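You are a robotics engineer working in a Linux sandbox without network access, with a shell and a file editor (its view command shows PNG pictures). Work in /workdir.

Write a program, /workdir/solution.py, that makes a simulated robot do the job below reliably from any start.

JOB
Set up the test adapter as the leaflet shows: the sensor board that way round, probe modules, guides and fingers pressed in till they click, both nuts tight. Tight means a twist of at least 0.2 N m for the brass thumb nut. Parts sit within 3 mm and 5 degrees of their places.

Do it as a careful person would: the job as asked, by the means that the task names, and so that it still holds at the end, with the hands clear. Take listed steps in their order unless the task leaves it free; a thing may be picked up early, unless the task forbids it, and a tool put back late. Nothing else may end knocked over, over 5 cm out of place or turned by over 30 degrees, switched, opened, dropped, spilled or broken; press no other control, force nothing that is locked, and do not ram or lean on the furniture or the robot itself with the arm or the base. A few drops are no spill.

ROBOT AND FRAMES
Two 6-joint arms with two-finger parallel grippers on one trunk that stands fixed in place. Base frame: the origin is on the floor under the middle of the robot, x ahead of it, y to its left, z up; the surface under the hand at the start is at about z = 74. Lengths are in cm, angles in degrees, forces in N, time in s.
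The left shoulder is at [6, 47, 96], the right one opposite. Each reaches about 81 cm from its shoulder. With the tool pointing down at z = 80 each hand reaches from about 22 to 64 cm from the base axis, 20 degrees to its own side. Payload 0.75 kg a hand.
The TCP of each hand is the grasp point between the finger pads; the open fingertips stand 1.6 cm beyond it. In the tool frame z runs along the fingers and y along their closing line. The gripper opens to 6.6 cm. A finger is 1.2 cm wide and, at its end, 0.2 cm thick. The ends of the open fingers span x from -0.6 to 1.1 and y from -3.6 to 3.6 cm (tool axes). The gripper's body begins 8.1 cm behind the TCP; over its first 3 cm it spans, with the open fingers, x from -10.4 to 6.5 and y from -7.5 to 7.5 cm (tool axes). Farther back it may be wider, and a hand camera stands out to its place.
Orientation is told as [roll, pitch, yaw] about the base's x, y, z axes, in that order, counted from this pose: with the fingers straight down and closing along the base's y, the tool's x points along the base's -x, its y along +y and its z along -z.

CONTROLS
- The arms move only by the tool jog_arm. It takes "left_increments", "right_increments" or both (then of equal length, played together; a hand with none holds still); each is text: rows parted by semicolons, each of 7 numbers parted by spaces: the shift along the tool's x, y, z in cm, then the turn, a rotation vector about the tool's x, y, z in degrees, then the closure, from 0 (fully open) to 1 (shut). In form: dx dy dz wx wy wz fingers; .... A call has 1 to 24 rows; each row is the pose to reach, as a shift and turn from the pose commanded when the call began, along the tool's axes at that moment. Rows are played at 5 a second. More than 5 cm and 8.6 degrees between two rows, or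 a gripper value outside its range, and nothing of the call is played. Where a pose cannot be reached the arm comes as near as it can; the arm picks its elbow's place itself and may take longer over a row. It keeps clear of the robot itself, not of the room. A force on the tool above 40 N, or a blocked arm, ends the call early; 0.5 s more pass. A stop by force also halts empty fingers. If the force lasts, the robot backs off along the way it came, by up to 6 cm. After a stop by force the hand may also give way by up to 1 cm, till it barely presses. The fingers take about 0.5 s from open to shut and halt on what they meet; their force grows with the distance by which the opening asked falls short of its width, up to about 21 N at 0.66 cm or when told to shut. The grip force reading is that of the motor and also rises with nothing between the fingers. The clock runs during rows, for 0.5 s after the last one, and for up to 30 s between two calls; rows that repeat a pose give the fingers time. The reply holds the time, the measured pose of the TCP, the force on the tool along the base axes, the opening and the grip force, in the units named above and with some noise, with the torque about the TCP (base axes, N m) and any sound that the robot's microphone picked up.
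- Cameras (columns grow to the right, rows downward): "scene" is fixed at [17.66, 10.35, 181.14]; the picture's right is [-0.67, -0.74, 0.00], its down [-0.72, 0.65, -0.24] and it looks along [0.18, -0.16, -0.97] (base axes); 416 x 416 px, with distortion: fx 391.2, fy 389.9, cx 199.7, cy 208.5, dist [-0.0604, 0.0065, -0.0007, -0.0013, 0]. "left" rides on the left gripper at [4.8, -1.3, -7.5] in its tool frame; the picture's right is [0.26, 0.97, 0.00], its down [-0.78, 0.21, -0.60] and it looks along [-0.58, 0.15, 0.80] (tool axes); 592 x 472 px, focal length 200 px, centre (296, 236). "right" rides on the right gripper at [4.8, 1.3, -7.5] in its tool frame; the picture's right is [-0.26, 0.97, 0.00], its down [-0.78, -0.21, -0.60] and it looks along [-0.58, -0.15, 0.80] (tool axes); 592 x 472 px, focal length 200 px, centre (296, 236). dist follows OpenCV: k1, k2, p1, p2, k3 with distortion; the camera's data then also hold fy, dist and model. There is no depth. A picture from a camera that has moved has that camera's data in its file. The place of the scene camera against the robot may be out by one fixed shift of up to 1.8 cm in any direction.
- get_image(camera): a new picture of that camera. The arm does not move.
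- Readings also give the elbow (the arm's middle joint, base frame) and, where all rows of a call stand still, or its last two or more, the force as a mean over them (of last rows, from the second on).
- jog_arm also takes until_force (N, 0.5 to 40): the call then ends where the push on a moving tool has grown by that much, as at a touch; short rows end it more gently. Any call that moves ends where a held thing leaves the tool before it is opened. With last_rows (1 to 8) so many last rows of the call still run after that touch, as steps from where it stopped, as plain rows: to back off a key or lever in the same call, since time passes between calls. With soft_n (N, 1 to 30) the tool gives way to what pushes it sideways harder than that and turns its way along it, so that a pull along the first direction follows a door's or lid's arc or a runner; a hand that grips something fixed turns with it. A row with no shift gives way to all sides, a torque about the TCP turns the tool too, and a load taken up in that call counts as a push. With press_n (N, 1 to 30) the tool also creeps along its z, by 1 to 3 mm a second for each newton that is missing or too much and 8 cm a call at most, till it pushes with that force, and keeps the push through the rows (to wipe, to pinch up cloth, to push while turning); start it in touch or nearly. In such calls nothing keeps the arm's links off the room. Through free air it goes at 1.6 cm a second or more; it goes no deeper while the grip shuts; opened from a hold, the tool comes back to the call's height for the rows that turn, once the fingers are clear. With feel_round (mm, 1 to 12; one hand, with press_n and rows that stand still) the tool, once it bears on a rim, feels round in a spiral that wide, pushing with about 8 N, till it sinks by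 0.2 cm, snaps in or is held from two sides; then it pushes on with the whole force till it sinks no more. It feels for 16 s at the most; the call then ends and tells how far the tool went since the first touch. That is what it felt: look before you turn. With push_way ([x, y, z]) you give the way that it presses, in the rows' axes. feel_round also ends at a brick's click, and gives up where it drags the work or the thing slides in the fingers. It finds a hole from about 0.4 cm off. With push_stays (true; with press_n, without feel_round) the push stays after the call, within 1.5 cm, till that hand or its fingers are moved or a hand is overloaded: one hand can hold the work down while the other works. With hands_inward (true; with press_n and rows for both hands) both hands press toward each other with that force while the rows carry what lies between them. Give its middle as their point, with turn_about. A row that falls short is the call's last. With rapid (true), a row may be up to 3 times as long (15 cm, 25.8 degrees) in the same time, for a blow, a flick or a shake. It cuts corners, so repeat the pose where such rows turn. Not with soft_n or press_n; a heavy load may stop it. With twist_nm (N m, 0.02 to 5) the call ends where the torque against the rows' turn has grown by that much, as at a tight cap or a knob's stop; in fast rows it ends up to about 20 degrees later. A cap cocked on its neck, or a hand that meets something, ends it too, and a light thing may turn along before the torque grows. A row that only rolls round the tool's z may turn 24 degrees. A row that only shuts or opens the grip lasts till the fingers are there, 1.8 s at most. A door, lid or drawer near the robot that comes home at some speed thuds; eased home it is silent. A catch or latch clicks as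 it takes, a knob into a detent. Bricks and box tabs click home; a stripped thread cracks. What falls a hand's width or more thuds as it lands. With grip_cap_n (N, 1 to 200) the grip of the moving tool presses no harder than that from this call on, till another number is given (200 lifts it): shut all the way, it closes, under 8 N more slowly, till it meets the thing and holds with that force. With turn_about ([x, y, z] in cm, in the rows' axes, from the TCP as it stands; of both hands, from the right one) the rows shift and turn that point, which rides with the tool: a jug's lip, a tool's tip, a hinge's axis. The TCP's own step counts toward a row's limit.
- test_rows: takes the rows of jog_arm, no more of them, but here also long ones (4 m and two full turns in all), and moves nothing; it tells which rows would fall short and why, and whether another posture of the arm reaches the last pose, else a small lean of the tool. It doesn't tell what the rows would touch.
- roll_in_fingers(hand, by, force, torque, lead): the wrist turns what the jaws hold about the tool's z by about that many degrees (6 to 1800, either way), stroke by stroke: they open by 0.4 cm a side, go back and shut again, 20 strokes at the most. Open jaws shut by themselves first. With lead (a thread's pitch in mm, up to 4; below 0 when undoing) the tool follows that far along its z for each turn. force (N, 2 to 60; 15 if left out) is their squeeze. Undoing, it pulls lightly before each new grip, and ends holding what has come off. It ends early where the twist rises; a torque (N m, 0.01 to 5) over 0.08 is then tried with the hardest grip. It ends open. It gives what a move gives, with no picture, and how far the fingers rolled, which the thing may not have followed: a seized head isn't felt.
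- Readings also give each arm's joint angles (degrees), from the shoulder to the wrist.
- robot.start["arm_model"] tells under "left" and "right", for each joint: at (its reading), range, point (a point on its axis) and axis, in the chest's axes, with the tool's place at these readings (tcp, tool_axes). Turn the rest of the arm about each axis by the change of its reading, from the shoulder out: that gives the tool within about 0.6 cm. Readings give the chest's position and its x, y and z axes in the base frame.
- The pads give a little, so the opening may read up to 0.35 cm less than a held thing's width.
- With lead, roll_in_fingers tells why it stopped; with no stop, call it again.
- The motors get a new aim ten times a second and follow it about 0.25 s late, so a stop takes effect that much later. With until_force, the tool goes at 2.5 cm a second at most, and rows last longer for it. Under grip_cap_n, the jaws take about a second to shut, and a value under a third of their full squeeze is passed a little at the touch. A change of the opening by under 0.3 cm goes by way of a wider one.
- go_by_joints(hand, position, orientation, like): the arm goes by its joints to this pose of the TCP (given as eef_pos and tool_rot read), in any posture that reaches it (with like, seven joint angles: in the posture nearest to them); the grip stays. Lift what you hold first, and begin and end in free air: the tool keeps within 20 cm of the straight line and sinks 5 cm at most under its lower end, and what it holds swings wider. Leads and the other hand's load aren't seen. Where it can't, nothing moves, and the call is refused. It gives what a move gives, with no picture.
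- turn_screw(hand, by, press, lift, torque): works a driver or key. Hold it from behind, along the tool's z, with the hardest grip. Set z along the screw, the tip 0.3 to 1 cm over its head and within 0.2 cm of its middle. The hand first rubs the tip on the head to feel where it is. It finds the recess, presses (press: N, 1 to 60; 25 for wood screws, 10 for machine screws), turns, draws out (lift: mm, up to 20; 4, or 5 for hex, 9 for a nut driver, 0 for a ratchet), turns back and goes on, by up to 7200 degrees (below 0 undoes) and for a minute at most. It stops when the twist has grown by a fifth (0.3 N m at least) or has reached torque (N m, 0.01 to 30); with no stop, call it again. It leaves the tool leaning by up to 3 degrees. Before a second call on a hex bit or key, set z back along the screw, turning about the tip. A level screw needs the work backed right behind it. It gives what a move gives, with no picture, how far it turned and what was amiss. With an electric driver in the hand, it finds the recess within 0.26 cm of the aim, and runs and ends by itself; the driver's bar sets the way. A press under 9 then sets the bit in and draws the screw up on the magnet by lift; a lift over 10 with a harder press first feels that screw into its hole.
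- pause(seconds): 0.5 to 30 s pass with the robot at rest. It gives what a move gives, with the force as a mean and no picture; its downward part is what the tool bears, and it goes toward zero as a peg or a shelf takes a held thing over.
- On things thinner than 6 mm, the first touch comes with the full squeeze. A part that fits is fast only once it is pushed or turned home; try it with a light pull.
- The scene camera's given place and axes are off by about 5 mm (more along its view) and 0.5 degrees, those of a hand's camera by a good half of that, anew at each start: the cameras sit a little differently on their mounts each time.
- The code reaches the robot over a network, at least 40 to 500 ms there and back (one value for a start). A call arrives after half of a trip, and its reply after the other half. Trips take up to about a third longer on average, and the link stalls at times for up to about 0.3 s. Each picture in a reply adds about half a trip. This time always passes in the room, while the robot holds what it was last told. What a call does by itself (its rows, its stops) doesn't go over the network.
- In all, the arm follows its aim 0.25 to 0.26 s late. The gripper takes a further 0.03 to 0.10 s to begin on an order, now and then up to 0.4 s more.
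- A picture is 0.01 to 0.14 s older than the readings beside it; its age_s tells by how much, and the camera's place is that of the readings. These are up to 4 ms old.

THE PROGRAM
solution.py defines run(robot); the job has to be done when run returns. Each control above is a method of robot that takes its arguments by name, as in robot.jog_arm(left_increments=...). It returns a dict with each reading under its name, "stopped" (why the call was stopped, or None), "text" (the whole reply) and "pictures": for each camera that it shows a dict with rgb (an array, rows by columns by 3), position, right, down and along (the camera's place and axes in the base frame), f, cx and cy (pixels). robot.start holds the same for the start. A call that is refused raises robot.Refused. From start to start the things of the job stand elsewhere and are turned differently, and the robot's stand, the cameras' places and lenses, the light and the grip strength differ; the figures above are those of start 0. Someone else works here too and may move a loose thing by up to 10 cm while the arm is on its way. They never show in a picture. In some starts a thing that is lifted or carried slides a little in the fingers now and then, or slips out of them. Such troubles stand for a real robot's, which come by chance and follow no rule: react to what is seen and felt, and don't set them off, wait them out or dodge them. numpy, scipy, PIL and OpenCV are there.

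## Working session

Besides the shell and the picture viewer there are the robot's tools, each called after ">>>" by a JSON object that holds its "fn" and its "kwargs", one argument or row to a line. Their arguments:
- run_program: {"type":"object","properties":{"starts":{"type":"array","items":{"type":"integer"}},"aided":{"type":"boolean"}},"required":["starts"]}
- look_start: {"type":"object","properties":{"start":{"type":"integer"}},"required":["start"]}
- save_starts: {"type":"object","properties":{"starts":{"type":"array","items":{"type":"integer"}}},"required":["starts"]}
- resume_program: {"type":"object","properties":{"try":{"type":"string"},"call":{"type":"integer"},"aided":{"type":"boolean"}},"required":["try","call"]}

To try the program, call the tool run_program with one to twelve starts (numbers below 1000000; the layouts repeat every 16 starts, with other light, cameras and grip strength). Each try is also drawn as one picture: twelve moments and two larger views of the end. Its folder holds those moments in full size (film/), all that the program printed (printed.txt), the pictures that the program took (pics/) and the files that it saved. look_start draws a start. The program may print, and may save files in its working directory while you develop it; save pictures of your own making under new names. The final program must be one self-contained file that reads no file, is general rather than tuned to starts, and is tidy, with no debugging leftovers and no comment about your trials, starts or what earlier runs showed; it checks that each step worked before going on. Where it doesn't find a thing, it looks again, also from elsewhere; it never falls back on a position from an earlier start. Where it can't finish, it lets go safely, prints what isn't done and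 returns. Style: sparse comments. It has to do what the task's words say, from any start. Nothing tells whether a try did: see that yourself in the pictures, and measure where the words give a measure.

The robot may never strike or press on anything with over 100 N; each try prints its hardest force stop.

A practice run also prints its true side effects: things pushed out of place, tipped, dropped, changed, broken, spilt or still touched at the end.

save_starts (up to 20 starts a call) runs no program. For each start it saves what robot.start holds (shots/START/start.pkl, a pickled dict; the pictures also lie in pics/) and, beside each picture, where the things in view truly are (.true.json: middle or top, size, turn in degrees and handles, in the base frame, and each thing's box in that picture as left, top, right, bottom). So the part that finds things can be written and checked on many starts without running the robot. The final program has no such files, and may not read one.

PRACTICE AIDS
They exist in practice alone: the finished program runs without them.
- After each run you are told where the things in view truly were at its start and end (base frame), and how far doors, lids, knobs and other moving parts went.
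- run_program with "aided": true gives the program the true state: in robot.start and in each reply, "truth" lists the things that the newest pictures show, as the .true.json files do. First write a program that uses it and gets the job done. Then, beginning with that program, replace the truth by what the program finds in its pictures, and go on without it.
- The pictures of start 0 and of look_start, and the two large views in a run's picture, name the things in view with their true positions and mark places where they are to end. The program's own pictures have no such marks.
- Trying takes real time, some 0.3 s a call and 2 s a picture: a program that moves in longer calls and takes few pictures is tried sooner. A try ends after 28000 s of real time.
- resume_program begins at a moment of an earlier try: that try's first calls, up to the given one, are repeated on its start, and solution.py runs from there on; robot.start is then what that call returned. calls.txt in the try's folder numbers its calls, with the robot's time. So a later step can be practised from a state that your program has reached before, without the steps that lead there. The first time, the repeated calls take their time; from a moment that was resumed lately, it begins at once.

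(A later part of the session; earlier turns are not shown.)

```bash
cd /workdir; cat src/h_job.py
```

```text
# -------------------------------------------------------------------- the job

PROBES = ((0, 0), (0, 0), (0, 0), (-0.1, 0), (0.1, 0), (0, 0.1), (0, -0.1), (-0.2, 0), (0.2, 0), (0, 0.2), (0, -0.2))
NAIL = np.array([1.0, 0.0, 1.68])
TIGHT = 0.3


class Job(Hands):
    """Carries out the leaflet's steps."""

    def line_up(self, arm, view, seat):
        """The base plate's pose in this view, told by the part that has the seat's hole."""
        base = self.every(BASE)[0]
        T = self.rig.learn_base(arm, view, BASE.shape, self.in_view(base))
        T = self.rig.base() if T is None else T
        for thing in self.things:
            thing.pose = self.rig.base() @ inv(base.pose) @ thing.pose if thing.done else thing.pose
        base.pose = self.rig.base()
        dbg('  base', between(base.pose, T))
        if seat.host:
            host = self.every(seat.host)[0]
            own = inv(base.pose) @ host.pose
            fit = refine(view, host.kind.shape, T @ own, T @ own, spread(0.1, 0.1, 0.04, 0.15, 0.15, 0.3),
                         self.in_view(host), (4, 3, 2, 2))
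            dbg('  host %.2f' % fit.share, between(T @ own, fit.pose))
            T = fit.pose @ inv(own) if fit.share > 0.4 else T
        return T

    def take_aim(self, seat):
        """Measures the held part and its seat in one picture; returns the part's goal."""
        view = self.hold.arm.look()
        goal = self.line_up(self.hold.arm, view, seat) @ self.hold.goal
        self.inspect(view)
        return goal

    def offset(self, goal, point):
        return apply(self.hold.place, point) - apply(goal, point)

    def enter(self, seat, foot, tipped=np.eye(4)):
        """Pecks with the part's foot till it sinks into its hole; returns the goal and the sideways aim.

        The first landing stays in the air and only shows where the arm comes to rest.
        """
        hold, arm = self.hold, self.hold.arm
        self.go(arm, hold.tool(shifted(self.rig.base() @ hold.goal @ tipped, (seat.entry + 1.5) * UP)))
        out, bias = arm.outward(), np.zeros(3)
        goal = self.take_aim(seat)
        for k, probe in enumerate(PROBES):
            aim, height = probe @ np.array([out, np.cross(UP, out)]), seat.entry + (-seat.reach if k else 0.45)
            T = hold.tool(shifted(goal @ tipped, aim - bias + height * UP))
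            arm.rise(T, seat.entry + 1.4 - height)
            arm.land(T)
            miss, start = (self.offset(goal, foot) - aim) * [1, 1, 0], arm.aim
            dbg('land', k, probe, 'miss', np.array([miss @ out, miss @ np.cross(UP, out)]), 'z %.2f' % (self.offset(goal, foot)[2] - seat.entry), arm.reply[arm.side + '_ft_force'][2], between(goal @ tipped, hold.place)[3:])
            if k and seat.reach < seat.depth and (norm(miss) < 0.15 or self.offset(goal, foot)[2] < seat.entry - 0.15):
                for down, outward in ((4, 0), (5, -4), (5, 3), (8, 0)):
                    if self.offset(goal, foot)[2] > seat.entry - seat.depth:
                        arm.ramp(start + arm.load(outward * out - down * UP, goal[:3, 3]))
                        dbg('   push', down, outward, self.offset(goal, foot) - seat.entry * UP, arm.reply[arm.side + '_ft_force'][2])
            felt = self.offset(goal, foot)[2] < seat.entry - seat.depth
            goal = self.take_aim(seat)
            dbg('   seen', self.offset(goal, foot) - seat.entry * UP)
            if arm.clicked() or felt and self.offset(goal, foot)[2] < seat.entry - seat.depth + 0.12 \
                    and norm(self.offset(goal, foot)[:2]) < 0.45:
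                return goal, aim - bias
            bias += (0.6 if k else 0.8) * miss
        raise Halt('the %s does not go into its hole' % seat.kind.name)

    def lower(self, goal, aside, height):
        """Leads the held part down its studs or hole, as far as it goes freely."""
        hold, arm = self.hold, self.hold.arm
        start = hold.place[2, 3] - goal[2, 3]
        for h in np.linspace(start, height, int(max(start - height, 0) / 1.6) + 2)[1:]:
            arm.move(hold.tool(shifted(goal, aside + h * UP)), 0.6, False)
            dbg('  lower %.2f' % h, gap(goal, hold.place), arm.reply[arm.side + '_ft_force'])
            if hold.place[2, 3] - goal[2, 3] > h + 0.6:
                return

    def bear(self, arm, point, most, travel):
        """Pushes down ever harder till it clicks, or the hand has sunk that far; then eases off."""
        start, floor = arm.q + arm.offset(arm.q, arm.lean), arm.pose[2, 3] - travel
        for force in range(4, most + 1, 2):
            if arm.clicked() or arm.pose[2, 3] < floor:
                break
            arm.ramp(start + arm.load(-force * UP, point), 2)
            dbg('   bear', force, '%.2f' % (arm.pose[2, 3] - floor - travel), arm.reply[arm.side + '_ft_force'])
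        arm.ramp(arm.q + arm.offset(arm.q, arm.lean) + arm.load(-1.5 * UP, point), 2)

    def click(self, seat):
        hold, arm = self.hold, self.hold.arm
        goal, aside = self.enter(seat, -seat.kind.foot * UP)
        if seat.entry > 1.5:
            self.lower(goal, aside, 0.3)
        height = hold.place[2, 3] - goal[2, 3]
        if Room(self.placed()).clearance(arm.side, hold.tool(goal), arm.width)[0] > 0.03:
            self.bear(arm, goal[:3, 3], 14, height + 0.3)
        else:
            self.bear(arm, goal[:3, 3], 4, height - seat.release)
        self.let_go(goal, 0.5)

    def thread_on(self, seat):
        goal, aside = self.enter(seat, np.zeros(3))
        self.lower(goal, aside, seat.release)
        self.let_go(goal, 0.8)

    def lay(self, seat):
        self.let_go(self.enter(seat, np.zeros(3))[0], 0.8)

    def span(self, seat):
        """Puts a plate on both studs: the hole near the hand first, then the far one."""
        hold, arm = self.hold, self.hold.arm
        side = 1 if apply(hold.grip.pose, PAD - (0, 0, 2))[1] > 0 else -1
        hinge = frame((0, side * STUD, 0))

        def tipped(lift, swing=0.0):
            return hinge @ frame(turn=rz(swing) @ rx(-side * lift)) @ inv(hinge)

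        goal, aside = self.enter(seat, hinge[:3, 3], tipped(3))
        bias = 0.0
        for swing in (0, 0, 0.6, -0.6, 1.2, -1.2, 1.8, -1.8):
            arm.move(hold.tool(shifted(goal @ tipped(2.5, swing - bias), aside + (seat.entry - 0.7) * UP)), 0.5, False)
            arm.move(hold.tool(shifted(goal @ tipped(-0.3, swing - bias), aside + (seat.entry - 0.8) * UP)), 0.5, False)
            bias += 0.6 * (between(goal, hold.place)[5] - swing)
            goal = self.take_aim(seat)
            dbg('level', swing, '%.2f' % bias, self.offset(goal, hinge[:3, 3]) - seat.entry * UP, self.offset(goal, -hinge[:3, 3]) - seat.entry * UP)
            if self.offset(goal, -hinge[:3, 3])[2] < seat.entry - 0.4:
                self.lower(goal, aside, seat.release)
                return self.let_go(goal, 0.5)
        raise Halt('the %s does not go over the far stud' % seat.kind.name)

    def examine(self, seat):
        """Looks at a part that was let go over its seat; returns its pose in the seat's frame."""
        thing, arm = seat.thing, self.active
        if arm is None or norm(gap(arm.pose, thing.pose)[:2]) > 16:
            arm = self.vantage(thing.pose[:2, 3], 22.0)
        view = arm.look()
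        thing.astray = True
        goal = self.line_up(arm, view, seat) @ seat.pose
        goal = min((goal @ turn for turn in thing.kind.turns), key=lambda T: norm(between(T, thing.pose)[3:]))
        tip, turn = (1.5, 0.7) if thing.kind in TOPS else (3.0, 0.01 if thing.kind.round else 3.0)
        tries = [(0.0, 0.2)] + [(h, 0.35) for h in np.arange(0.5, seat.entry + 0.3, 0.7)]
        fits = [locate(view, thing.kind.shape, shifted(goal, h * UP), spread(0.1, 0.1, up, tip, tip, turn), self.placed())
                for h, up in tries]
        fit = max(fits, key=lambda f: min(1.0, f.count / 8) * f.share + 0.07 * (f is fits[0]))
        dbg('examine', ['%.2f' % f.share for f in fits], '%d' % fit.count, between(goal, fit.pose), arm.sounds, snap('examine', view, [(thing.kind.shape, fit.pose)]))
        if fit.share < 0.3:
            seat.filled = False
            raise Halt('the %s is not on its seat' % thing.kind.name)
        thing.pose, thing.astray = fit.pose, False
        return inv(goal) @ fit.pose

    def press(self, seat, spot, most):
        """Presses on a spot of a part with the shut fingers."""
        thing = seat.thing
        room, point, options = Room(self.placed(thing)), apply(thing.pose, spot), []
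        for arm in self.arms:
            for heading in range(-180, 180, 15):
                for tilt in range(15, 48, 4):
                    R = leaning(heading, tilt)
                    T = frame(point - R @ NAIL, R)
                    options.append((max(strain(arm, T), strain(arm, shifted(T, 2 * UP))) + (tilt / 35) ** 4
                                    + (arm is not self.active), arm, T))
        options = sorted(options, key=lambda option: option[0])[:40]
        cost, arm, T = min(((cost + tightness(*np.subtract(room.clearance(arm.side, shifted(T, -0.4 * UP), 0.0), 0.15)), arm, T)
                            for cost, arm, T in options), key=lambda option: option[0])
        dbg('press', arm.side, '%.2f' % cost, '%.0f %.0f' % (yaw_of(T @ frame(turn=DOWN)), 180 - lean_of(T)))
        if cost == np.inf:
            raise Halt('no finger gets to the %s' % thing.kind.name)
        arm.sounds = ''
        self.go(arm, shifted(T, 2.2 * UP))
        arm.fingers(0.0)
        self.examine(seat)
        T = frame(apply(thing.pose, spot) - T[:3, :3] @ NAIL, T[:3, :3])
        arm.rise(T, 1.6)
        arm.land(shifted(T, 0.45 * UP))
        T = shifted(T, 0.8 * gap(arm.pose, T)[:3] * [1, 1, 0])
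        arm.rise(T, 1.4)
        arm.land(shifted(T, -0.1 * UP))
        dbg('  touch', gap(T, arm.pose), arm.reply[arm.side + '_ft_force'])
        self.bear(arm, apply(thing.pose, spot), most, 1.6)
        arm.move(shifted(arm.pose, 2 * UP - 1.5 * arm.pose[:3, 2]), 1.0)
        clicked = arm.clicked()
        arm.fingers(3.0)
        return clicked

    def finish(self, seat):
        """Checks a part that was let go, and presses it home where it stands proud or hasn't clicked."""
        kind, clicked = seat.kind, self.active is not None and self.active.clicked()
        top = skin(kind.shape)[:, 2].max()
        for attempt in range(4):
            off = self.examine(seat)
            if kind is NUT:
                return self.tighten(seat)
            ends = [np.array([0, y, BRIDGE if kind is BAR else PLATE]) for y in (-7.7, 7.7)] if seat.way == 'span' \
                else [np.array([0.5 if seat.way == 'thread_on' else 0, 0, top])]
            high = max(ends, key=lambda spot: apply(off, spot)[2])
            level = apply(off, high)[2] - high[2] < 0.25 and lean_of(off) < 4.5 + 3 * (kind not in TOPS)
            if norm(off[:2, 3]) > 0.5:
                break
            if (clicked or level and attempt > 1) if seat.way == 'click' else level:
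                return
            if attempt < 3:
                clicked = self.press(seat, high, 22 if seat.way == 'click' else 10)
        seat.filled = False
        raise Halt('the %s does not sit right' % kind.name)

    def tighten(self, seat):
        """Turns the nut down stroke by stroke, till the wrist feels it tight on the bar."""
        nut, room, options = seat.thing, Room(self.placed(seat.thing)), []
        low = self.rig.base() @ seat.pose
        for arm in self.arms:
            ahead = np.degrees(np.arctan2(*(low[:2, 3] - sided(arm.side, frame(SHOULDER))[:2, 3])[::-1]))
            for grip in NUT.rests[0].grips[:7]:
                good = [h for h in ahead + np.arange(-55, 56, 5) if all(
                    strain(arm, frame(low[:3, 3] + up * UP, rz(h)) @ grip.pose) < 3.5 for up in (-0.2, 1.5))
                    and min(room.clearance(arm.side, frame(low[:3, 3], rz(h)) @ grip.pose, 3.6)) > 0.2]
                if len(good) > 4 and np.ptp(good) < 5 * len(good):
                    options.append((np.ptp(good) - 2.5 * grip.tilt, arm, grip, good[-1], good[0]))
        if not options:
            raise Halt('no hand can turn the nut')
        _, arm, grip, first, last = max(options, key=lambda option: option[0])
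        place, heights = nut.pose[:3, 3].copy(), []
        dbg('tighten', arm.side, grip.tilt, first, last)

        def arc(start, end, sink):
            path = [arm.q]
            for h in np.linspace(start, end, int(abs(end - start) / 7.2) + 2)[1:]:
                path.append(arm.joints(frame(place - sink * UP, rz(h)) @ grip.pose, path[-1]))
            return path[1:]

        T = frame(place, rz(first)) @ grip.pose
        arm.fingers(3.7, 1)
        self.go(arm, shifted(T, 2.5 * UP))
        for stroke in range(int(4500 / (first - last))):
            near = place[2] - low[2, 3] < 0.27
            if stroke % 3 == 0 or near:
                view = arm.look()
                low = self.line_up(arm, view, seat) @ seat.pose
                fit = locate(view, NUT.shape, frame(np.r_[low[:2, 3], place[2]]), spread(0.06, 0.06, 0.15, 0.7, 0.7, 0.01))
                if fit.share > 0.4:
                    place, nut.pose = np.r_[(low[:2, 3] + fit.pose[:2, 3]) / 2, fit.pose[2, 3]], fit.pose
                dbg('stroke', stroke, 'h %.2f share %.2f' % (place[2] - low[2, 3], fit.share), stroke % 9 or snap('nut', view, [(NUT.shape, fit.pose)]))
            if stroke == 0:
                arm.land(frame(place, rz(first)) @ grip.pose, 0.4)
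            heights.append(place[2])
            if len(heights) > 12 and heights[-12] - place[2] < 0.05 and not near:
                raise Halt('the nut does not run down')
            steps, twists = np.linspace(first, last, int((first - last) / 7.2) + 2 if near else 2), []
            for start, end in zip(steps, steps[1:]):
                arm.follow(arc(start, end, 0.12), False, 0.0 if start == first else None)
                moment = np.array(arm.reply[arm.side + '_moment'])
                twists.append(moment @ arm.pose[:3, 2] / arm.pose[2, 2])
                dbg(near and say('    tw %.0f %.2f mz %.2f w %.2f d6 %.2f' % (end, twists[-1], moment[2], arm.width, (arm.aim - arm.q)[5])))
                if near and twists[-1] > TIGHT + 0.5:
                    break
            seated = near and len(heights) > 3 and heights[-3] - place[2] < 0.04
            if near and max(twists) > (0.23 if seated else TIGHT + 0.5):
                arm.follow([arm.q], False, 3.7)
                arm.move(shifted(arm.pose, 2 * UP - 2 * arm.pose[:3, 2]), 1.5)
                return
            place[2] -= 0.125 * (first - last) / 360 * (not near)
            arm.follow(arc(end, first, 0.0), True, 3.7)
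        raise Halt('the nut does not get tight')

    def fetch(self, seat):
        """Picks the seat's part up, by way of the table where it needs another hand or grip."""
        if seat.thing is None:
            spare = [thing for thing in self.every(seat.kind) if not thing.done]
            seat.thing = max(spare, key=lambda thing: thing.pose[1, 3] * np.sign(seat.pose[1, 3] + 0.1))
        thing = seat.thing
        for _ in range(4):
            if self.hold is None:
                for lost in (thing.holder, thing):
                    if lost and lost.astray:
                        self.find(lost)
                home = self.rig.base() @ seat.pose
                fitted = norm(gap(home, thing.pose)[:2]) < 1
                self.pick(self.plan(thing, seat), max(3.5, thing.kind.foot * bool(thing.holder) + 1.6,
                                                      fitted * (seat.entry + 1.5 + gap(thing.pose, home)[2])))
            if self.hold.rest is None:
                return
            self.put_down()
        raise Halt('the %s cannot be brought to its seat' % thing.kind.name)

    def install(self, seat):
        for attempt in range(9):
            dbg('=====', seat.kind.name, seat.pose[:3, 3], 'attempt', attempt, 'call', self.robot.n)
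            try:
                if attempt:
                    self.recover()
                    if self.hold and self.hold.rest is None and self.hold.failed and seat.kind.rests[0].steady:
                        self.set_aside()
                if not seat.filled:
                    self.fetch(seat)
                    self.hold.arm.sounds, self.hold.failed = '', True
                    getattr(self, seat.way)(seat)
                    seat.filled = True
                self.finish(seat)
                seat.thing.done = True
                if seat.kind not in (NUT,):
                    seat.thing.pose = min((self.rig.base() @ seat.pose @ turn for turn in seat.kind.turns),
                                          key=lambda T: norm(between(T, seat.thing.pose)[3:]))
                return
            except (Halt, self.robot.Refused) as why:
                print('%s: %s' % (seat.kind.name, why))
                dbg('HALT', why)
        raise Halt('the %s could not be fitted' % seat.kind.name)

    def withdraw(self):
        """Puts down what is held and takes the hands away."""
        for action in (self.recover, lambda: self.hold and self.set_aside(),
                       lambda: self.active and self.go(self.active, sided(self.active.side, ASIDE))):
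            try:
                action()
            except (Halt, self.robot.Refused) as why:
                print(why)


def run(robot):
    job, seats = Job(robot), sum(leaflet_steps(), [])
    try:
        job.survey()
        for seat in seats:
            job.install(seat)
    except (Halt, robot.Refused) as why:
        print('Stopped: %s. Not done: %s.' % (why, ', '.join(
            seat.kind.name for seat in seats if not (seat.thing and seat.thing.done))))
    job.withdraw()
```

```bash
cd /workdir; cat src/a_geom.py src/b_vision.py src/b_wcolour.py
```

```text
"""Assembles the test adapter with two soft arms, guided by the hand cameras."""
import cv2
import numpy as np
from scipy.optimize import linear_sum_assignment
from scipy.spatial import ConvexHull
from scipy.spatial.transform import Rotation

UP = np.array([0.0, 0.0, 1.0])
DOWN = np.diag([-1.0, 1.0, -1.0])
TABLE = 74.0


# ---------------------------------------------------------------- geometry

def rot(vector):
    return cv2.Rodrigues(np.radians(np.asarray(vector, float)))[0]


def unrot(matrix):
    return Rotation.from_matrix(matrix).as_rotvec(degrees=True)


def rx(angle):
    return rot([angle, 0, 0])


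def ry(angle):
    return rot([0, angle, 0])


def rz(angle):
    return rot([0, 0, angle])


def frame(place=(0, 0, 0), turn=None):
    T = np.eye(4)
    T[:3, 3] = place
    if turn is not None:
        T[:3, :3] = turn
    return T


def inv(T):
    return frame(-T[:3, :3].T @ T[:3, 3], T[:3, :3].T)


def apply(T, points):
    return np.asarray(points, float) @ T[:3, :3].T + T[:3, 3]


def shifted(T, by):
    return frame(by) @ T


def nudge(T, step):
    """T shifted and turned along its own axes."""
    return T @ frame(step[:3], rot(step[3:]))


def between(A, B):
    """The step with which nudge(A, step) is B."""
    D = inv(A) @ B
    return np.r_[D[:3, 3], unrot(D[:3, :3])]


def norm(v):
    return float(np.linalg.norm(v))


def unit(v):
    return np.asarray(v, float) / max(norm(v), 1e-9)


def corners(xs, ys, zs):
    return np.array([(x, y, z) for x in xs for y in ys for z in zs], float)


def wrap(angle, period=360.0):
    return (angle + period / 2) % period - period / 2


def yaw_of(T):
    return float(np.degrees(np.arctan2(T[1, 0] - T[0, 1], T[0, 0] + T[1, 1])))


def lean_of(T):
    return float(np.degrees(np.arccos(np.clip(T[2, 2], -1, 1))))


def leaning(heading, tilt, spin=0.0):
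    """Tool axes: fingers tilted from straight down toward the heading, then spun."""
    return rz(heading) @ ry(-tilt) @ rz(spin) @ DOWN


# -------------------------------------------------------------- kinematics

SHOULDER = np.array([6.0, -47.0, 96.0])
UPPER, FORE, HAND = np.array([5.955, 0.0, 30.0]), 30.0, 19.98
MIRROR = np.diag([1.0, -1.0, 1.0, 1.0])
FLANGE = ry(-90) @ DOWN


def sided(side, T):
    return MIRROR @ T @ MIRROR if side == 'left' else T


def forward(side, q):
    upper = rz(q[0]) @ ry(q[1])
    fore = upper @ ry(q[2] - 90)
    R = fore @ rx(q[3]) @ ry(q[4]) @ rx(q[5]) @ FLANGE
    return sided(side, frame(SHOULDER + upper @ UPPER + fore[:, 0] * FORE + R[:, 2] * HAND, R))


def jacobian(side, q):
    """The tool's shift (cm) and turn (degrees) along the base's axes, per degree of each joint."""
    T = forward(side, q)
    moved = [forward(side, q + 0.01 * e) for e in np.eye(6)]
    return np.array([np.r_[M[:3, 3] - T[:3, 3], unrot(M[:3, :3] @ T[:3, :3].T)] for M in moved]).T / 0.01


def wrist_of(side, T):
    T = sided(side, T)
    return T[:3, 3] - HAND * T[:3, 2] - SHOULDER


def arm_joints(w):
    """Waist, shoulder and elbow for a place of the wrist, told from the shoulder."""
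    a, d = norm(UPPER), norm(w)
    crank = np.degrees(np.arctan2(UPPER[0], UPPER[2]))
    bend = np.degrees(np.arccos(np.clip((d * d - a * a - FORE ** 2) / (2 * a * FORE), -1, 1)))
    rise = np.degrees(np.arcsin(w[2] / d) + np.arccos(np.clip((d * d + a * a - FORE ** 2) / (2 * a * d), -1, 1)))
    return np.array([np.degrees(np.arctan2(w[1], w[0])), 90 - crank - rise, bend + crank])


def joints_for(side, T, near=None):
    """Joint angles for a pose: the wrist nearest to near, or else with the least forearm roll."""
    q = arm_joints(wrist_of(side, T))
    E = (rz(q[0]) @ ry(q[1] + q[2] - 90)).T @ sided(side, T)[:3, :3] @ FLANGE.T
    w = np.degrees([np.arctan2(E[1, 0], -E[2, 0]), np.arccos(np.clip(E[0, 0], -1, 1)), np.arctan2(E[0, 1], E[0, 2])])
    other = wrap(w * [1, -1, 1] + [180, 0, 180])
    if near is None:
        return np.r_[q, w if abs(w[0]) < 115 else other]
    return np.r_[q, min((w, other), key=lambda v: norm(v - near[3:]))]


# ------------------------------------------------------- edge-based vision

class Shape:
    """A part as the camera sees it: edges to match and solids that hide them."""

    def __init__(self):
        self.lines, self.rings, self.rods, self.boxes, self.drums = [], [], [], [], []

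    def line(self, a, b, weight=1.0):
        self.lines.append(np.r_[a, b, weight])
        return self

    def rect(self, centre, size, z, weight=1.0):
        corners = [(centre[0] + i * size[0] / 2, centre[1] + j * size[1] / 2, z)
                   for i, j in ((-1, -1), (1, -1), (1, 1), (-1, 1))]
        for k in range(4):
            self.line(corners[k], corners[k - 1], weight)
        return self

    def solid(self, centre, size, z0, z1):
        self.boxes.append(np.array([[centre[0] - size[0] / 2, centre[1] - size[1] / 2, z0],
                                    [centre[0] + size[0] / 2, centre[1] + size[1] / 2, z1]]))
        return self

    def box(self, centre, size, z0, z1, top=1.0, sides=1.0, foot=1.0):
        if top:
            self.rect(centre, size, z1, top)
        if foot:
            self.rect(centre, size, z0, foot)
        for i in (-1, 1) if sides else ():
            for j in (-1, 1):
                x, y = centre[0] + i * size[0] / 2, centre[1] + j * size[1] / 2
                self.line((x, y, z0), (x, y, z1), sides)
        return self.solid(centre, size, z0, z1)

    def ring(self, centre, radius, z, weight=1.0):
        self.rings.append(np.r_[centre, z, radius, weight])
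        return self

    def drum(self, centre, radius, z0, z1, top=1.0, sides=1.0, foot=1.0, flare=0.0):
        if top:
            self.ring(centre, radius + flare, z1, top)
        if foot:
            self.ring(centre, radius, z0, foot)
        if sides:
            self.rods.append(np.r_[centre, z0, z1, radius, flare, sides])
        self.drums.append(np.r_[centre, z0, z1, radius])
        return self

    def add(self, other, at=(0, 0, 0), weight=1.0):
        x, y, z = at
        if weight:
            self.lines += [(v + [x, y, z, x, y, z, 0]) * [1, 1, 1, 1, 1, 1, weight] for v in other.lines]
            self.rings += [(v + [x, y, z, 0, 0]) * [1, 1, 1, 1, weight] for v in other.rings]
            self.rods += [(v + [x, y, z, z, 0, 0, 0]) * [1, 1, 1, 1, 1, 1, weight] for v in other.rods]
        self.boxes += [v + [x, y, z] for v in other.boxes]
        self.drums += [v + [x, y, z, z, 0] for v in other.drums]
        return self

    def samples(self, eye, pitch):
        """Edge points, tangents and weights, about pitch radians apart as seen from the eye."""
        lines = list(self.lines)
        for x, y, z0, z1, r, flare, w in self.rods:
            d, level = eye[:2] - (x, y), r + flare * (eye[2] - z0) / (z1 - z0)
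            if norm(d) > abs(level) * 1.05:
                for s in (-1, 1):
                    a = np.arctan2(d[1], d[0]) + s * np.arccos(level / norm(d))
                    out = np.array([np.cos(a), np.sin(a)])
                    lines.append(np.r_[(x, y) + r * out, z0, (x, y) + (r + flare) * out, z1, w])
        out = []
        if lines:
            L = np.array(lines)
            a, d = L[:, :3], L[:, 3:6] - L[:, :3]
            sight = a + d / 2 - eye
            span = np.linalg.norm(np.cross(d, sight), axis=1) / (sight ** 2).sum(1)
            count = np.clip((span / pitch).astype(int), 0, 60)
            k = np.repeat(np.arange(len(L)), count)
            t = (np.arange(len(k)) - np.repeat(np.cumsum(count) - count, count) + 0.75) / (count[k] + 0.5)
            out.append(np.c_[a[k] + d[k] * t[:, None], d[k] / np.linalg.norm(d[k], axis=1)[:, None], L[k, 6]])
        for x, y, z, r, w in self.rings:
            n = int(np.clip(2 * np.pi * r / norm(eye - (x, y, z)) / pitch, 8, 80))
            c, s = np.cos(np.arange(n) * 2 * np.pi / n), np.sin(np.arange(n) * 2 * np.pi / n)
            out.append(np.c_[x + r * c, y + r * s, np.full(n, z), -s, c, np.zeros(n), np.full(n, w)])
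        out = np.vstack(out)
        return out[:, :3], out[:, 3:6], out[:, 6]

    def hides(self, eye, points, grow):
        """Which points lie behind the solids, grown by that much."""
        ray = points - eye
        ray = np.where(np.abs(ray) < 1e-9, 1e-9, ray)
        hidden = np.zeros(len(points), bool)
        if self.boxes:
            B = np.array(self.boxes)
            t0 = (B[:, None, 0] - grow - eye) / ray
            t1 = (B[:, None, 1] + grow - eye) / ray
            enter, leave = np.minimum(t0, t1).max(2), np.maximum(t0, t1).min(2)
            hidden |= ((enter < leave) & (enter < 1) & (leave > 0)).any(0)
        for x, y, z0, z1, r in self.drums:
            o = eye[:2] - (x, y)
            a, b = (ray[:, :2] ** 2).sum(1), ray[:, :2] @ o
            root = np.sqrt(np.maximum(b * b - a * (o @ o - (r + grow) ** 2), 0))
            t0, t1 = (z0 - grow - eye[2]) / ray[:, 2], (z1 + grow - eye[2]) / ray[:, 2]
            enter = np.maximum((-b - root) / a, np.minimum(t0, t1))
            leave = np.minimum((-b + root) / a, np.maximum(t0, t1))
            hidden |= (enter < leave) & (enter < 1) & (leave > 0)
        return hidden


class View:
    """One picture; pose is the camera's frame (right, down, along)."""

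    def __init__(self, picture):
        self.rgb = np.ascontiguousarray(picture['rgb'][:, :, :3])
        self.image = cv2.GaussianBlur(self.rgb.astype(np.float32), (0, 0), 0.6)
        self.focal = np.array([picture['f'], picture.get('fy', picture['f'])], float)
        self.centre = np.array([picture['cx'], picture['cy']], float) - 0.5
        self.dist = picture.get('dist')
        u, _, vt = np.linalg.svd(np.array([picture['right'], picture['down'], picture['along']], float).T)
        self.pose = frame(picture['position'], u @ vt)
        self.free = np.zeros(self.rgb.shape[:2], np.uint8)
        self.free[3:-3, 3:-3] = 1

    def pixels(self, local):
        xy = local[..., :2] / np.maximum(local[..., 2:], 0.3)
        if self.dist is not None:
            k1, k2, p1, p2, k3 = self.dist
            x, y = np.clip(xy[..., 0], -1.2, 1.2), np.clip(xy[..., 1], -1.2, 1.2)
            r2 = x * x + y * y
            k = 1 + r2 * (k1 + r2 * (k2 + r2 * k3))
            xy = np.stack([x * k + 2 * p1 * x * y + p2 * (r2 + 2 * x * x),
                           y * k + p1 * (r2 + 2 * y * y) + 2 * p2 * x * y], -1)
        return xy * self.focal + self.centre

    def project(self, points):
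        return self.pixels(apply(inv(self.pose), points))

    def sees(self, uv):
        h, w = self.free.shape
        uv = np.rint(uv).astype(int)
        return self.free[np.clip(uv[..., 1], 0, h - 1), np.clip(uv[..., 0], 0, w - 1)] > 0

    def read(self, uv, image=None):
        uv = np.asarray(uv, np.float32)
        return cv2.remap(self.image if image is None else image, uv[..., 0], uv[..., 1],
                         cv2.INTER_LINEAR, borderMode=cv2.BORDER_REPLICATE)


class Fit:
    """A fitted pose, its information matrix, and how well the picture bears it out."""

    def __init__(self, pose, info, share, count):
        self.pose, self.info, self.share, self.count = pose, info, share, count


def visible_edges(view, shape, T, others=(), pitch=4.0):
    eye = apply(inv(T), view.pose[:3, 3])
    points, tangents, weights = shape.samples(eye, pitch / view.focal[0])
    local = apply(inv(view.pose) @ T, points)
    keep = (local[:, 2] > 1.5) & view.sees(view.pixels(local))
    points, tangents, weights = points[keep], tangents[keep], weights[keep]
    keep = ~shape.hides(eye, points, -0.025)
    for other, place in others:
        keep &= ~other.hides(apply(inv(place), view.pose[:3, 3]), apply(inv(place) @ T, points), 0.08)
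    return points[keep], tangents[keep], weights[keep]


def edge_normals(view, C, points, tangents):
    uv = view.pixels(apply(C, points))
    along = view.pixels(apply(C, points + 0.02 * tangents)) - uv
    along /= np.maximum(np.linalg.norm(along, axis=1), 1e-9)[:, None]
    return uv, along[:, ::-1] * [1, -1]


def edge_profiles(view, uv, normals, reach):
    """Colour gradient across each edge, at half-pixel steps within reach."""
    steps = np.arange(-reach - 1, reach + 1.01, 0.5)
    spots = uv[:, None] + steps[None, :, None] * normals[:, None]
    side = (normals[:, ::-1] * [1, -1])[:, None] * 1.3
    colour = (view.read(spots) + view.read(spots + side) + view.read(spots - side)) / 3
    change = np.sqrt(((colour[:, 4:] - colour[:, :-4]) ** 2).mean(2)) / 2
    level = (colour[:, 4:] + colour[:, :-4]).mean(2) / 2
    return steps[2:-2], change / (0.35 + level / 150) * view.sees(spots[:, 2:-2])


def edge_offsets(view, uv, normals, reach):
    """Distance to the likeliest image edge along each normal, and its strength."""
    steps, g = edge_profiles(view, uv, normals, reach + 1)
    mid = g[:, 1:-1]
    peak = (mid >= g[:, :-2]) & (mid > g[:, 2:]) & (g[:, :-2] > 0) & (g[:, 2:] > 0)
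    merit = peak * mid / (mid + 8) * np.exp(-0.5 * (steps[1:-1] / (0.7 * reach)) ** 2)
    k, n = merit.argmax(1) + 1, np.arange(len(g))
    a, b, c = g[n, k - 1], g[n, k], g[n, k + 1]
    offset = steps[k] + 0.25 * np.clip((a - c) / np.minimum(a - 2 * b + c, -1e-6), -1, 1)
    return offset, np.where(merit.max(1) > 0, np.clip((b - 1.2) / 4, 0, 1), 0)


def edge_jacobian(view, C, points, normals):
    """Change of the edge offsets per cm and degree along the shape's own axes."""
    local = apply(C, points)
    n = normals * view.focal
    g = np.c_[n, -(n * local[:, :2]).sum(1) / local[:, 2]] / local[:, 2:] @ C[:3, :3]
    return np.c_[g, np.radians(np.cross(points, g))]


def refine(view, shape, T, prior, info, others=(), reaches=(6, 4, 3, 2, 2)):
    """Pulls the shape onto the picture's edges; prior and info say what was known."""
    share, count, total = 0.0, 0, info
    for reach in reaches:
        points, tangents, weights = visible_edges(view, shape, T, others)
        if len(points) < 6:
            return Fit(T, info, 0.0, 0)
        C = inv(view.pose) @ T
        uv, normals = edge_normals(view, C, points, tangents)
        offset, strength = edge_offsets(view, uv, normals, reach)
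        J = edge_jacobian(view, C, points, normals)
        back, step = between(T, prior), np.zeros(6)
        for scale in (reach, reach / 2, max(reach / 4, 0.6), max(reach / 4, 0.6)):
            w = 0.7 * weights * strength / (1 + ((offset - J @ step) / scale) ** 2) ** 2
            total = J.T @ (J * w[:, None]) + info
            step = np.linalg.solve(total, J.T @ (w * offset) + info @ back)
        T = nudge(T, step)
        hit = weights * strength * np.exp(-0.5 * ((offset - J @ step) / 0.8) ** 2)
        share, count = float(hit.sum() / weights.sum()), float(hit.sum())
    return Fit(T, total, share, count)


def spread(*sigmas):
    return np.diag(1 / np.square(np.hstack(sigmas).astype(float)))


def carried(info, D):
    """Information about a frame, told along the axes of the frame D within it."""
    R, p = D[:3, :3], D[:3, 3]
    A = np.zeros((6, 6))
    A[:3, :3] = A[3:, 3:] = R
    A[:3, 3:] = np.radians(np.cross(p, R.T).T)
    return A.T @ info @ A


def edge_field(view):
    """Per direction, how well an edge of that direction is borne out near each pixel."""
    if not hasattr(view, 'field'):
        dx, dy = (cv2.Sobel(view.image, cv2.CV_32F, i, 1 - i, scale=1 / 8) for i in (1, 0))
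        xx, xy, yy = (dx * dx).mean(2), (dx * dy).mean(2), (dy * dy).mean(2)
        size = np.sqrt(xx + yy) / (0.35 + view.image.mean(2) / 150)
        angle = 0.5 * np.arctan2(2 * xy, xx - yy)
        strength = np.clip((size - 1.2) / 5, 0, 1)
        view.field = np.array([
            cv2.GaussianBlur(cv2.dilate((strength * np.cos(angle - k * np.pi / 12) ** 12).astype(np.float32),
                                        np.ones((3, 3), np.uint8)), (0, 0), 1.2) for k in range(12)])
        view.field[:, view.free == 0] = 0.3
    return view.field


def locate(view, shape, prior, info, others=(), tries=3):
    """Searches the prior's range for the pose whose edges match best, then refines it."""
    points, tangents, weights = visible_edges(view, shape, prior, others, pitch=6.0)
    if len(points) < 6:
        return Fit(prior, info, 0.0, 0)
    field, rng = edge_field(view), np.random.default_rng(1)
    pick = rng.permutation(len(points))[:160]
    points, tangents, weights = points[pick], tangents[pick], weights[pick]
    C = inv(view.pose) @ prior
    normals = edge_normals(view, C, points, tangents)[1]
    bins = np.rint(np.arctan2(normals[:, 1], normals[:, 0]) * 12 / np.pi).astype(int) % 12
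    root = np.linalg.cholesky(np.linalg.inv(info))

    def merit(z):
        steps = z @ root.T
        turns = Rotation.from_rotvec(steps[:, 3:], degrees=True).as_matrix()
        uv = np.rint(view.pixels(apply(C, points @ turns.transpose(0, 2, 1) + steps[:, None, :3]))).astype(int)
        found = field[bins, np.clip(uv[..., 1], 0, field.shape[1] - 1), np.clip(uv[..., 0], 0, field.shape[2] - 1)]
        return found @ weights / weights.sum() - 0.004 * (z ** 2).sum(1)

    z = np.vstack([np.zeros(6), rng.normal(size=(1500, 6))])
    z = z[np.argsort(-merit(z))[:24]]
    for width in (0.4, 0.3, 0.2, 0.12, 0.07):
        trial = z[:, None] + width * rng.normal(size=(len(z), 40, 6))
        trial[:, 0] = z
        scores = merit(trial.reshape(-1, 6)).reshape(len(z), -1)
        z = trial[np.arange(len(z)), scores.argmax(1)][np.argsort(-scores.max(1))]
    starts = [prior]
    for candidate in z:
        T = nudge(prior, root @ candidate)
        gaps = [np.abs(view.project(apply(T, points)) - view.project(apply(S, points))).mean() for S in starts]
        if min(gaps) > 1.5 and len(starts) <= tries:
            starts.append(T)
    fits = [refine(view, shape, T, prior, info, others, (5, 3, 2, 2)) for T in starts]
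    return max(fits, key=lambda f: f.share * min(1.0, f.count / max(g.count for g in fits) + 0.2 if f.count else 0)
               - 0.003 * between(prior, f.pose) @ info @ between(prior, f.pose))


# ----------------------------------------------------- colour-based vision
# Colours are told against the green mat, which takes out the light and the camera's cast.

HUES = {'red': (-6, 0.35), 'brown': (-43, 0.25), 'orange': (-42, 0.6), 'yellow': (-79, 0.38), 'green': (-149, 0.48),
        'blue': (117, 0.26)}


def step_up(value, low, high):
    return np.clip((value - low) / (high - low), 0, 1)


def shade(view, colour):
    """How much each pixel looks like that colour."""
    if not hasattr(view, 'tones'):
        log = np.log(view.image + 8)
        some = log[::4, ::4].reshape(-1, 3)
        green = (some[:, 1] > some[:, 0] + 0.12) & (some[:, 1] > some[:, 2] - 0.02) & (some[:, 1] > 3.9)
        log -= np.median(some[green], 0) if green.sum() > 50 else np.log([112, 145, 122]).astype(np.float32)
        view.tones, view.shades = (log[..., 0] - log[..., 1], log[..., 2] - log[..., 1], log.mean(2)), {}
    if colour not in view.shades:
        red, blue, light = view.tones
        depth = np.hypot(red - 0.23, blue - 0.14)
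        if colour in HUES:
            hue, least = HUES[colour]
            off = wrap(np.degrees(np.arctan2(blue - 0.14, red - 0.23)) - hue)
            likeness = step_up(depth, 0.7 * least, 1.2 * least) * step_up(np.abs(off), 30, 15)
        elif colour == 'mat':
            likeness = step_up(np.hypot(red, blue), 0.17, 0.1) * step_up(light, -0.9, -0.65)
        elif colour == 'black':
            likeness = step_up(light, -0.3, -0.6) * step_up(depth, 0.3, 0.18)
        else:
            likeness = step_up(light, *((0.0, 0.25) if colour == 'white' else (-0.75, -0.5))) * step_up(depth, 0.21, 0.13)
        view.shades[colour] = np.where(view.free > 0, likeness, 0.3).astype(np.float32)
    return view.shades[colour]


def tint(view, colour, points):
    """The mean likeness to a colour at the points (last but one axis)."""
    uv = view.project(points)
    flat = uv.reshape(-1, uv.shape[-2], 2)
    found = [view.read(part, shade(view, colour)) for part in np.array_split(flat, len(flat) // 30000 + 1)]
    return np.vstack(found).mean(1).reshape(uv.shape[:-2])


def patch(centre, size, z, count=(3, 3)):
    xs, ys = (c + s * ((np.arange(n) + 0.5) / n - 0.5) for c, s, n in zip(centre, size, count))
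    return corners(xs, ys, (z,))


def rim(centre, size, z, count=16):
    turn = (np.arange(count) + 0.5) * 2 * np.pi / count
    way = np.c_[np.cos(turn), np.sin(turn)]
    return np.c_[centre + way / np.abs(way).max(1)[:, None] * size / 2, np.full(count, z)]


def likeness(view, spots, places, turn):
    """How well a pattern of coloured spots, turned like that, fits at each of the places."""
    total = 0.0
    for colour, points, weight in spots:
        found = tint(view, colour, places[:, None] + points @ turn.T)
        total = total + (weight * found if weight > 0 else -weight * (1 - found))
    return total / sum(abs(weight) for _, _, weight in spots)


def hunt(view, spots, area, z, yaws, count=1):
    """The poses in an area (middle, half size) at which a pattern fits best, with their scores."""
    colour, points, _ = spots[0]
    size = np.ptp(points[:, :2], axis=0).max()
    pitch = float(np.clip(size / 7, 0.35, 1.2))
    places = corners(*(np.arange(c - h, c + h + 1e-6, pitch) for c, h in zip(*area)), (z,))
    places = places[tint(view, colour, places[:, None] + np.vstack([points[::3] @ rz(a).T for a in (0, 60, 120)])) > 0.2]
    if not len(places):
        return []
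    scores = np.array([likeness(view, spots, places, rz(yaw)) for yaw in yaws])
    found, around = [], corners((-1, 0, 1), (-1, 0, 1), (0,))
    while len(found) < count and scores.max() > 0.35:
        i, k = np.unravel_index(scores.argmax(), scores.shape)
        place, yaw, turn = places[k], yaws[i], np.ptp(yaws[:2]) / 2
        for scale in (0.6, 0.4, 0.25, 0.15):
            near, turns = place + around * pitch * scale, yaw + turn * scale * np.array([0, -2, 2])
            tried = np.array([likeness(view, spots, near, rz(a)) for a in turns])
            i, k = np.unravel_index(tried.argmax(), tried.shape)
            place, yaw = near[k], turns[i]
        found.append((float(tried.max()), frame(place, rz(yaw))))
        scores[:, np.linalg.norm(places - place, axis=1) < max(1.6, size / 2)] = 0
    return found
```

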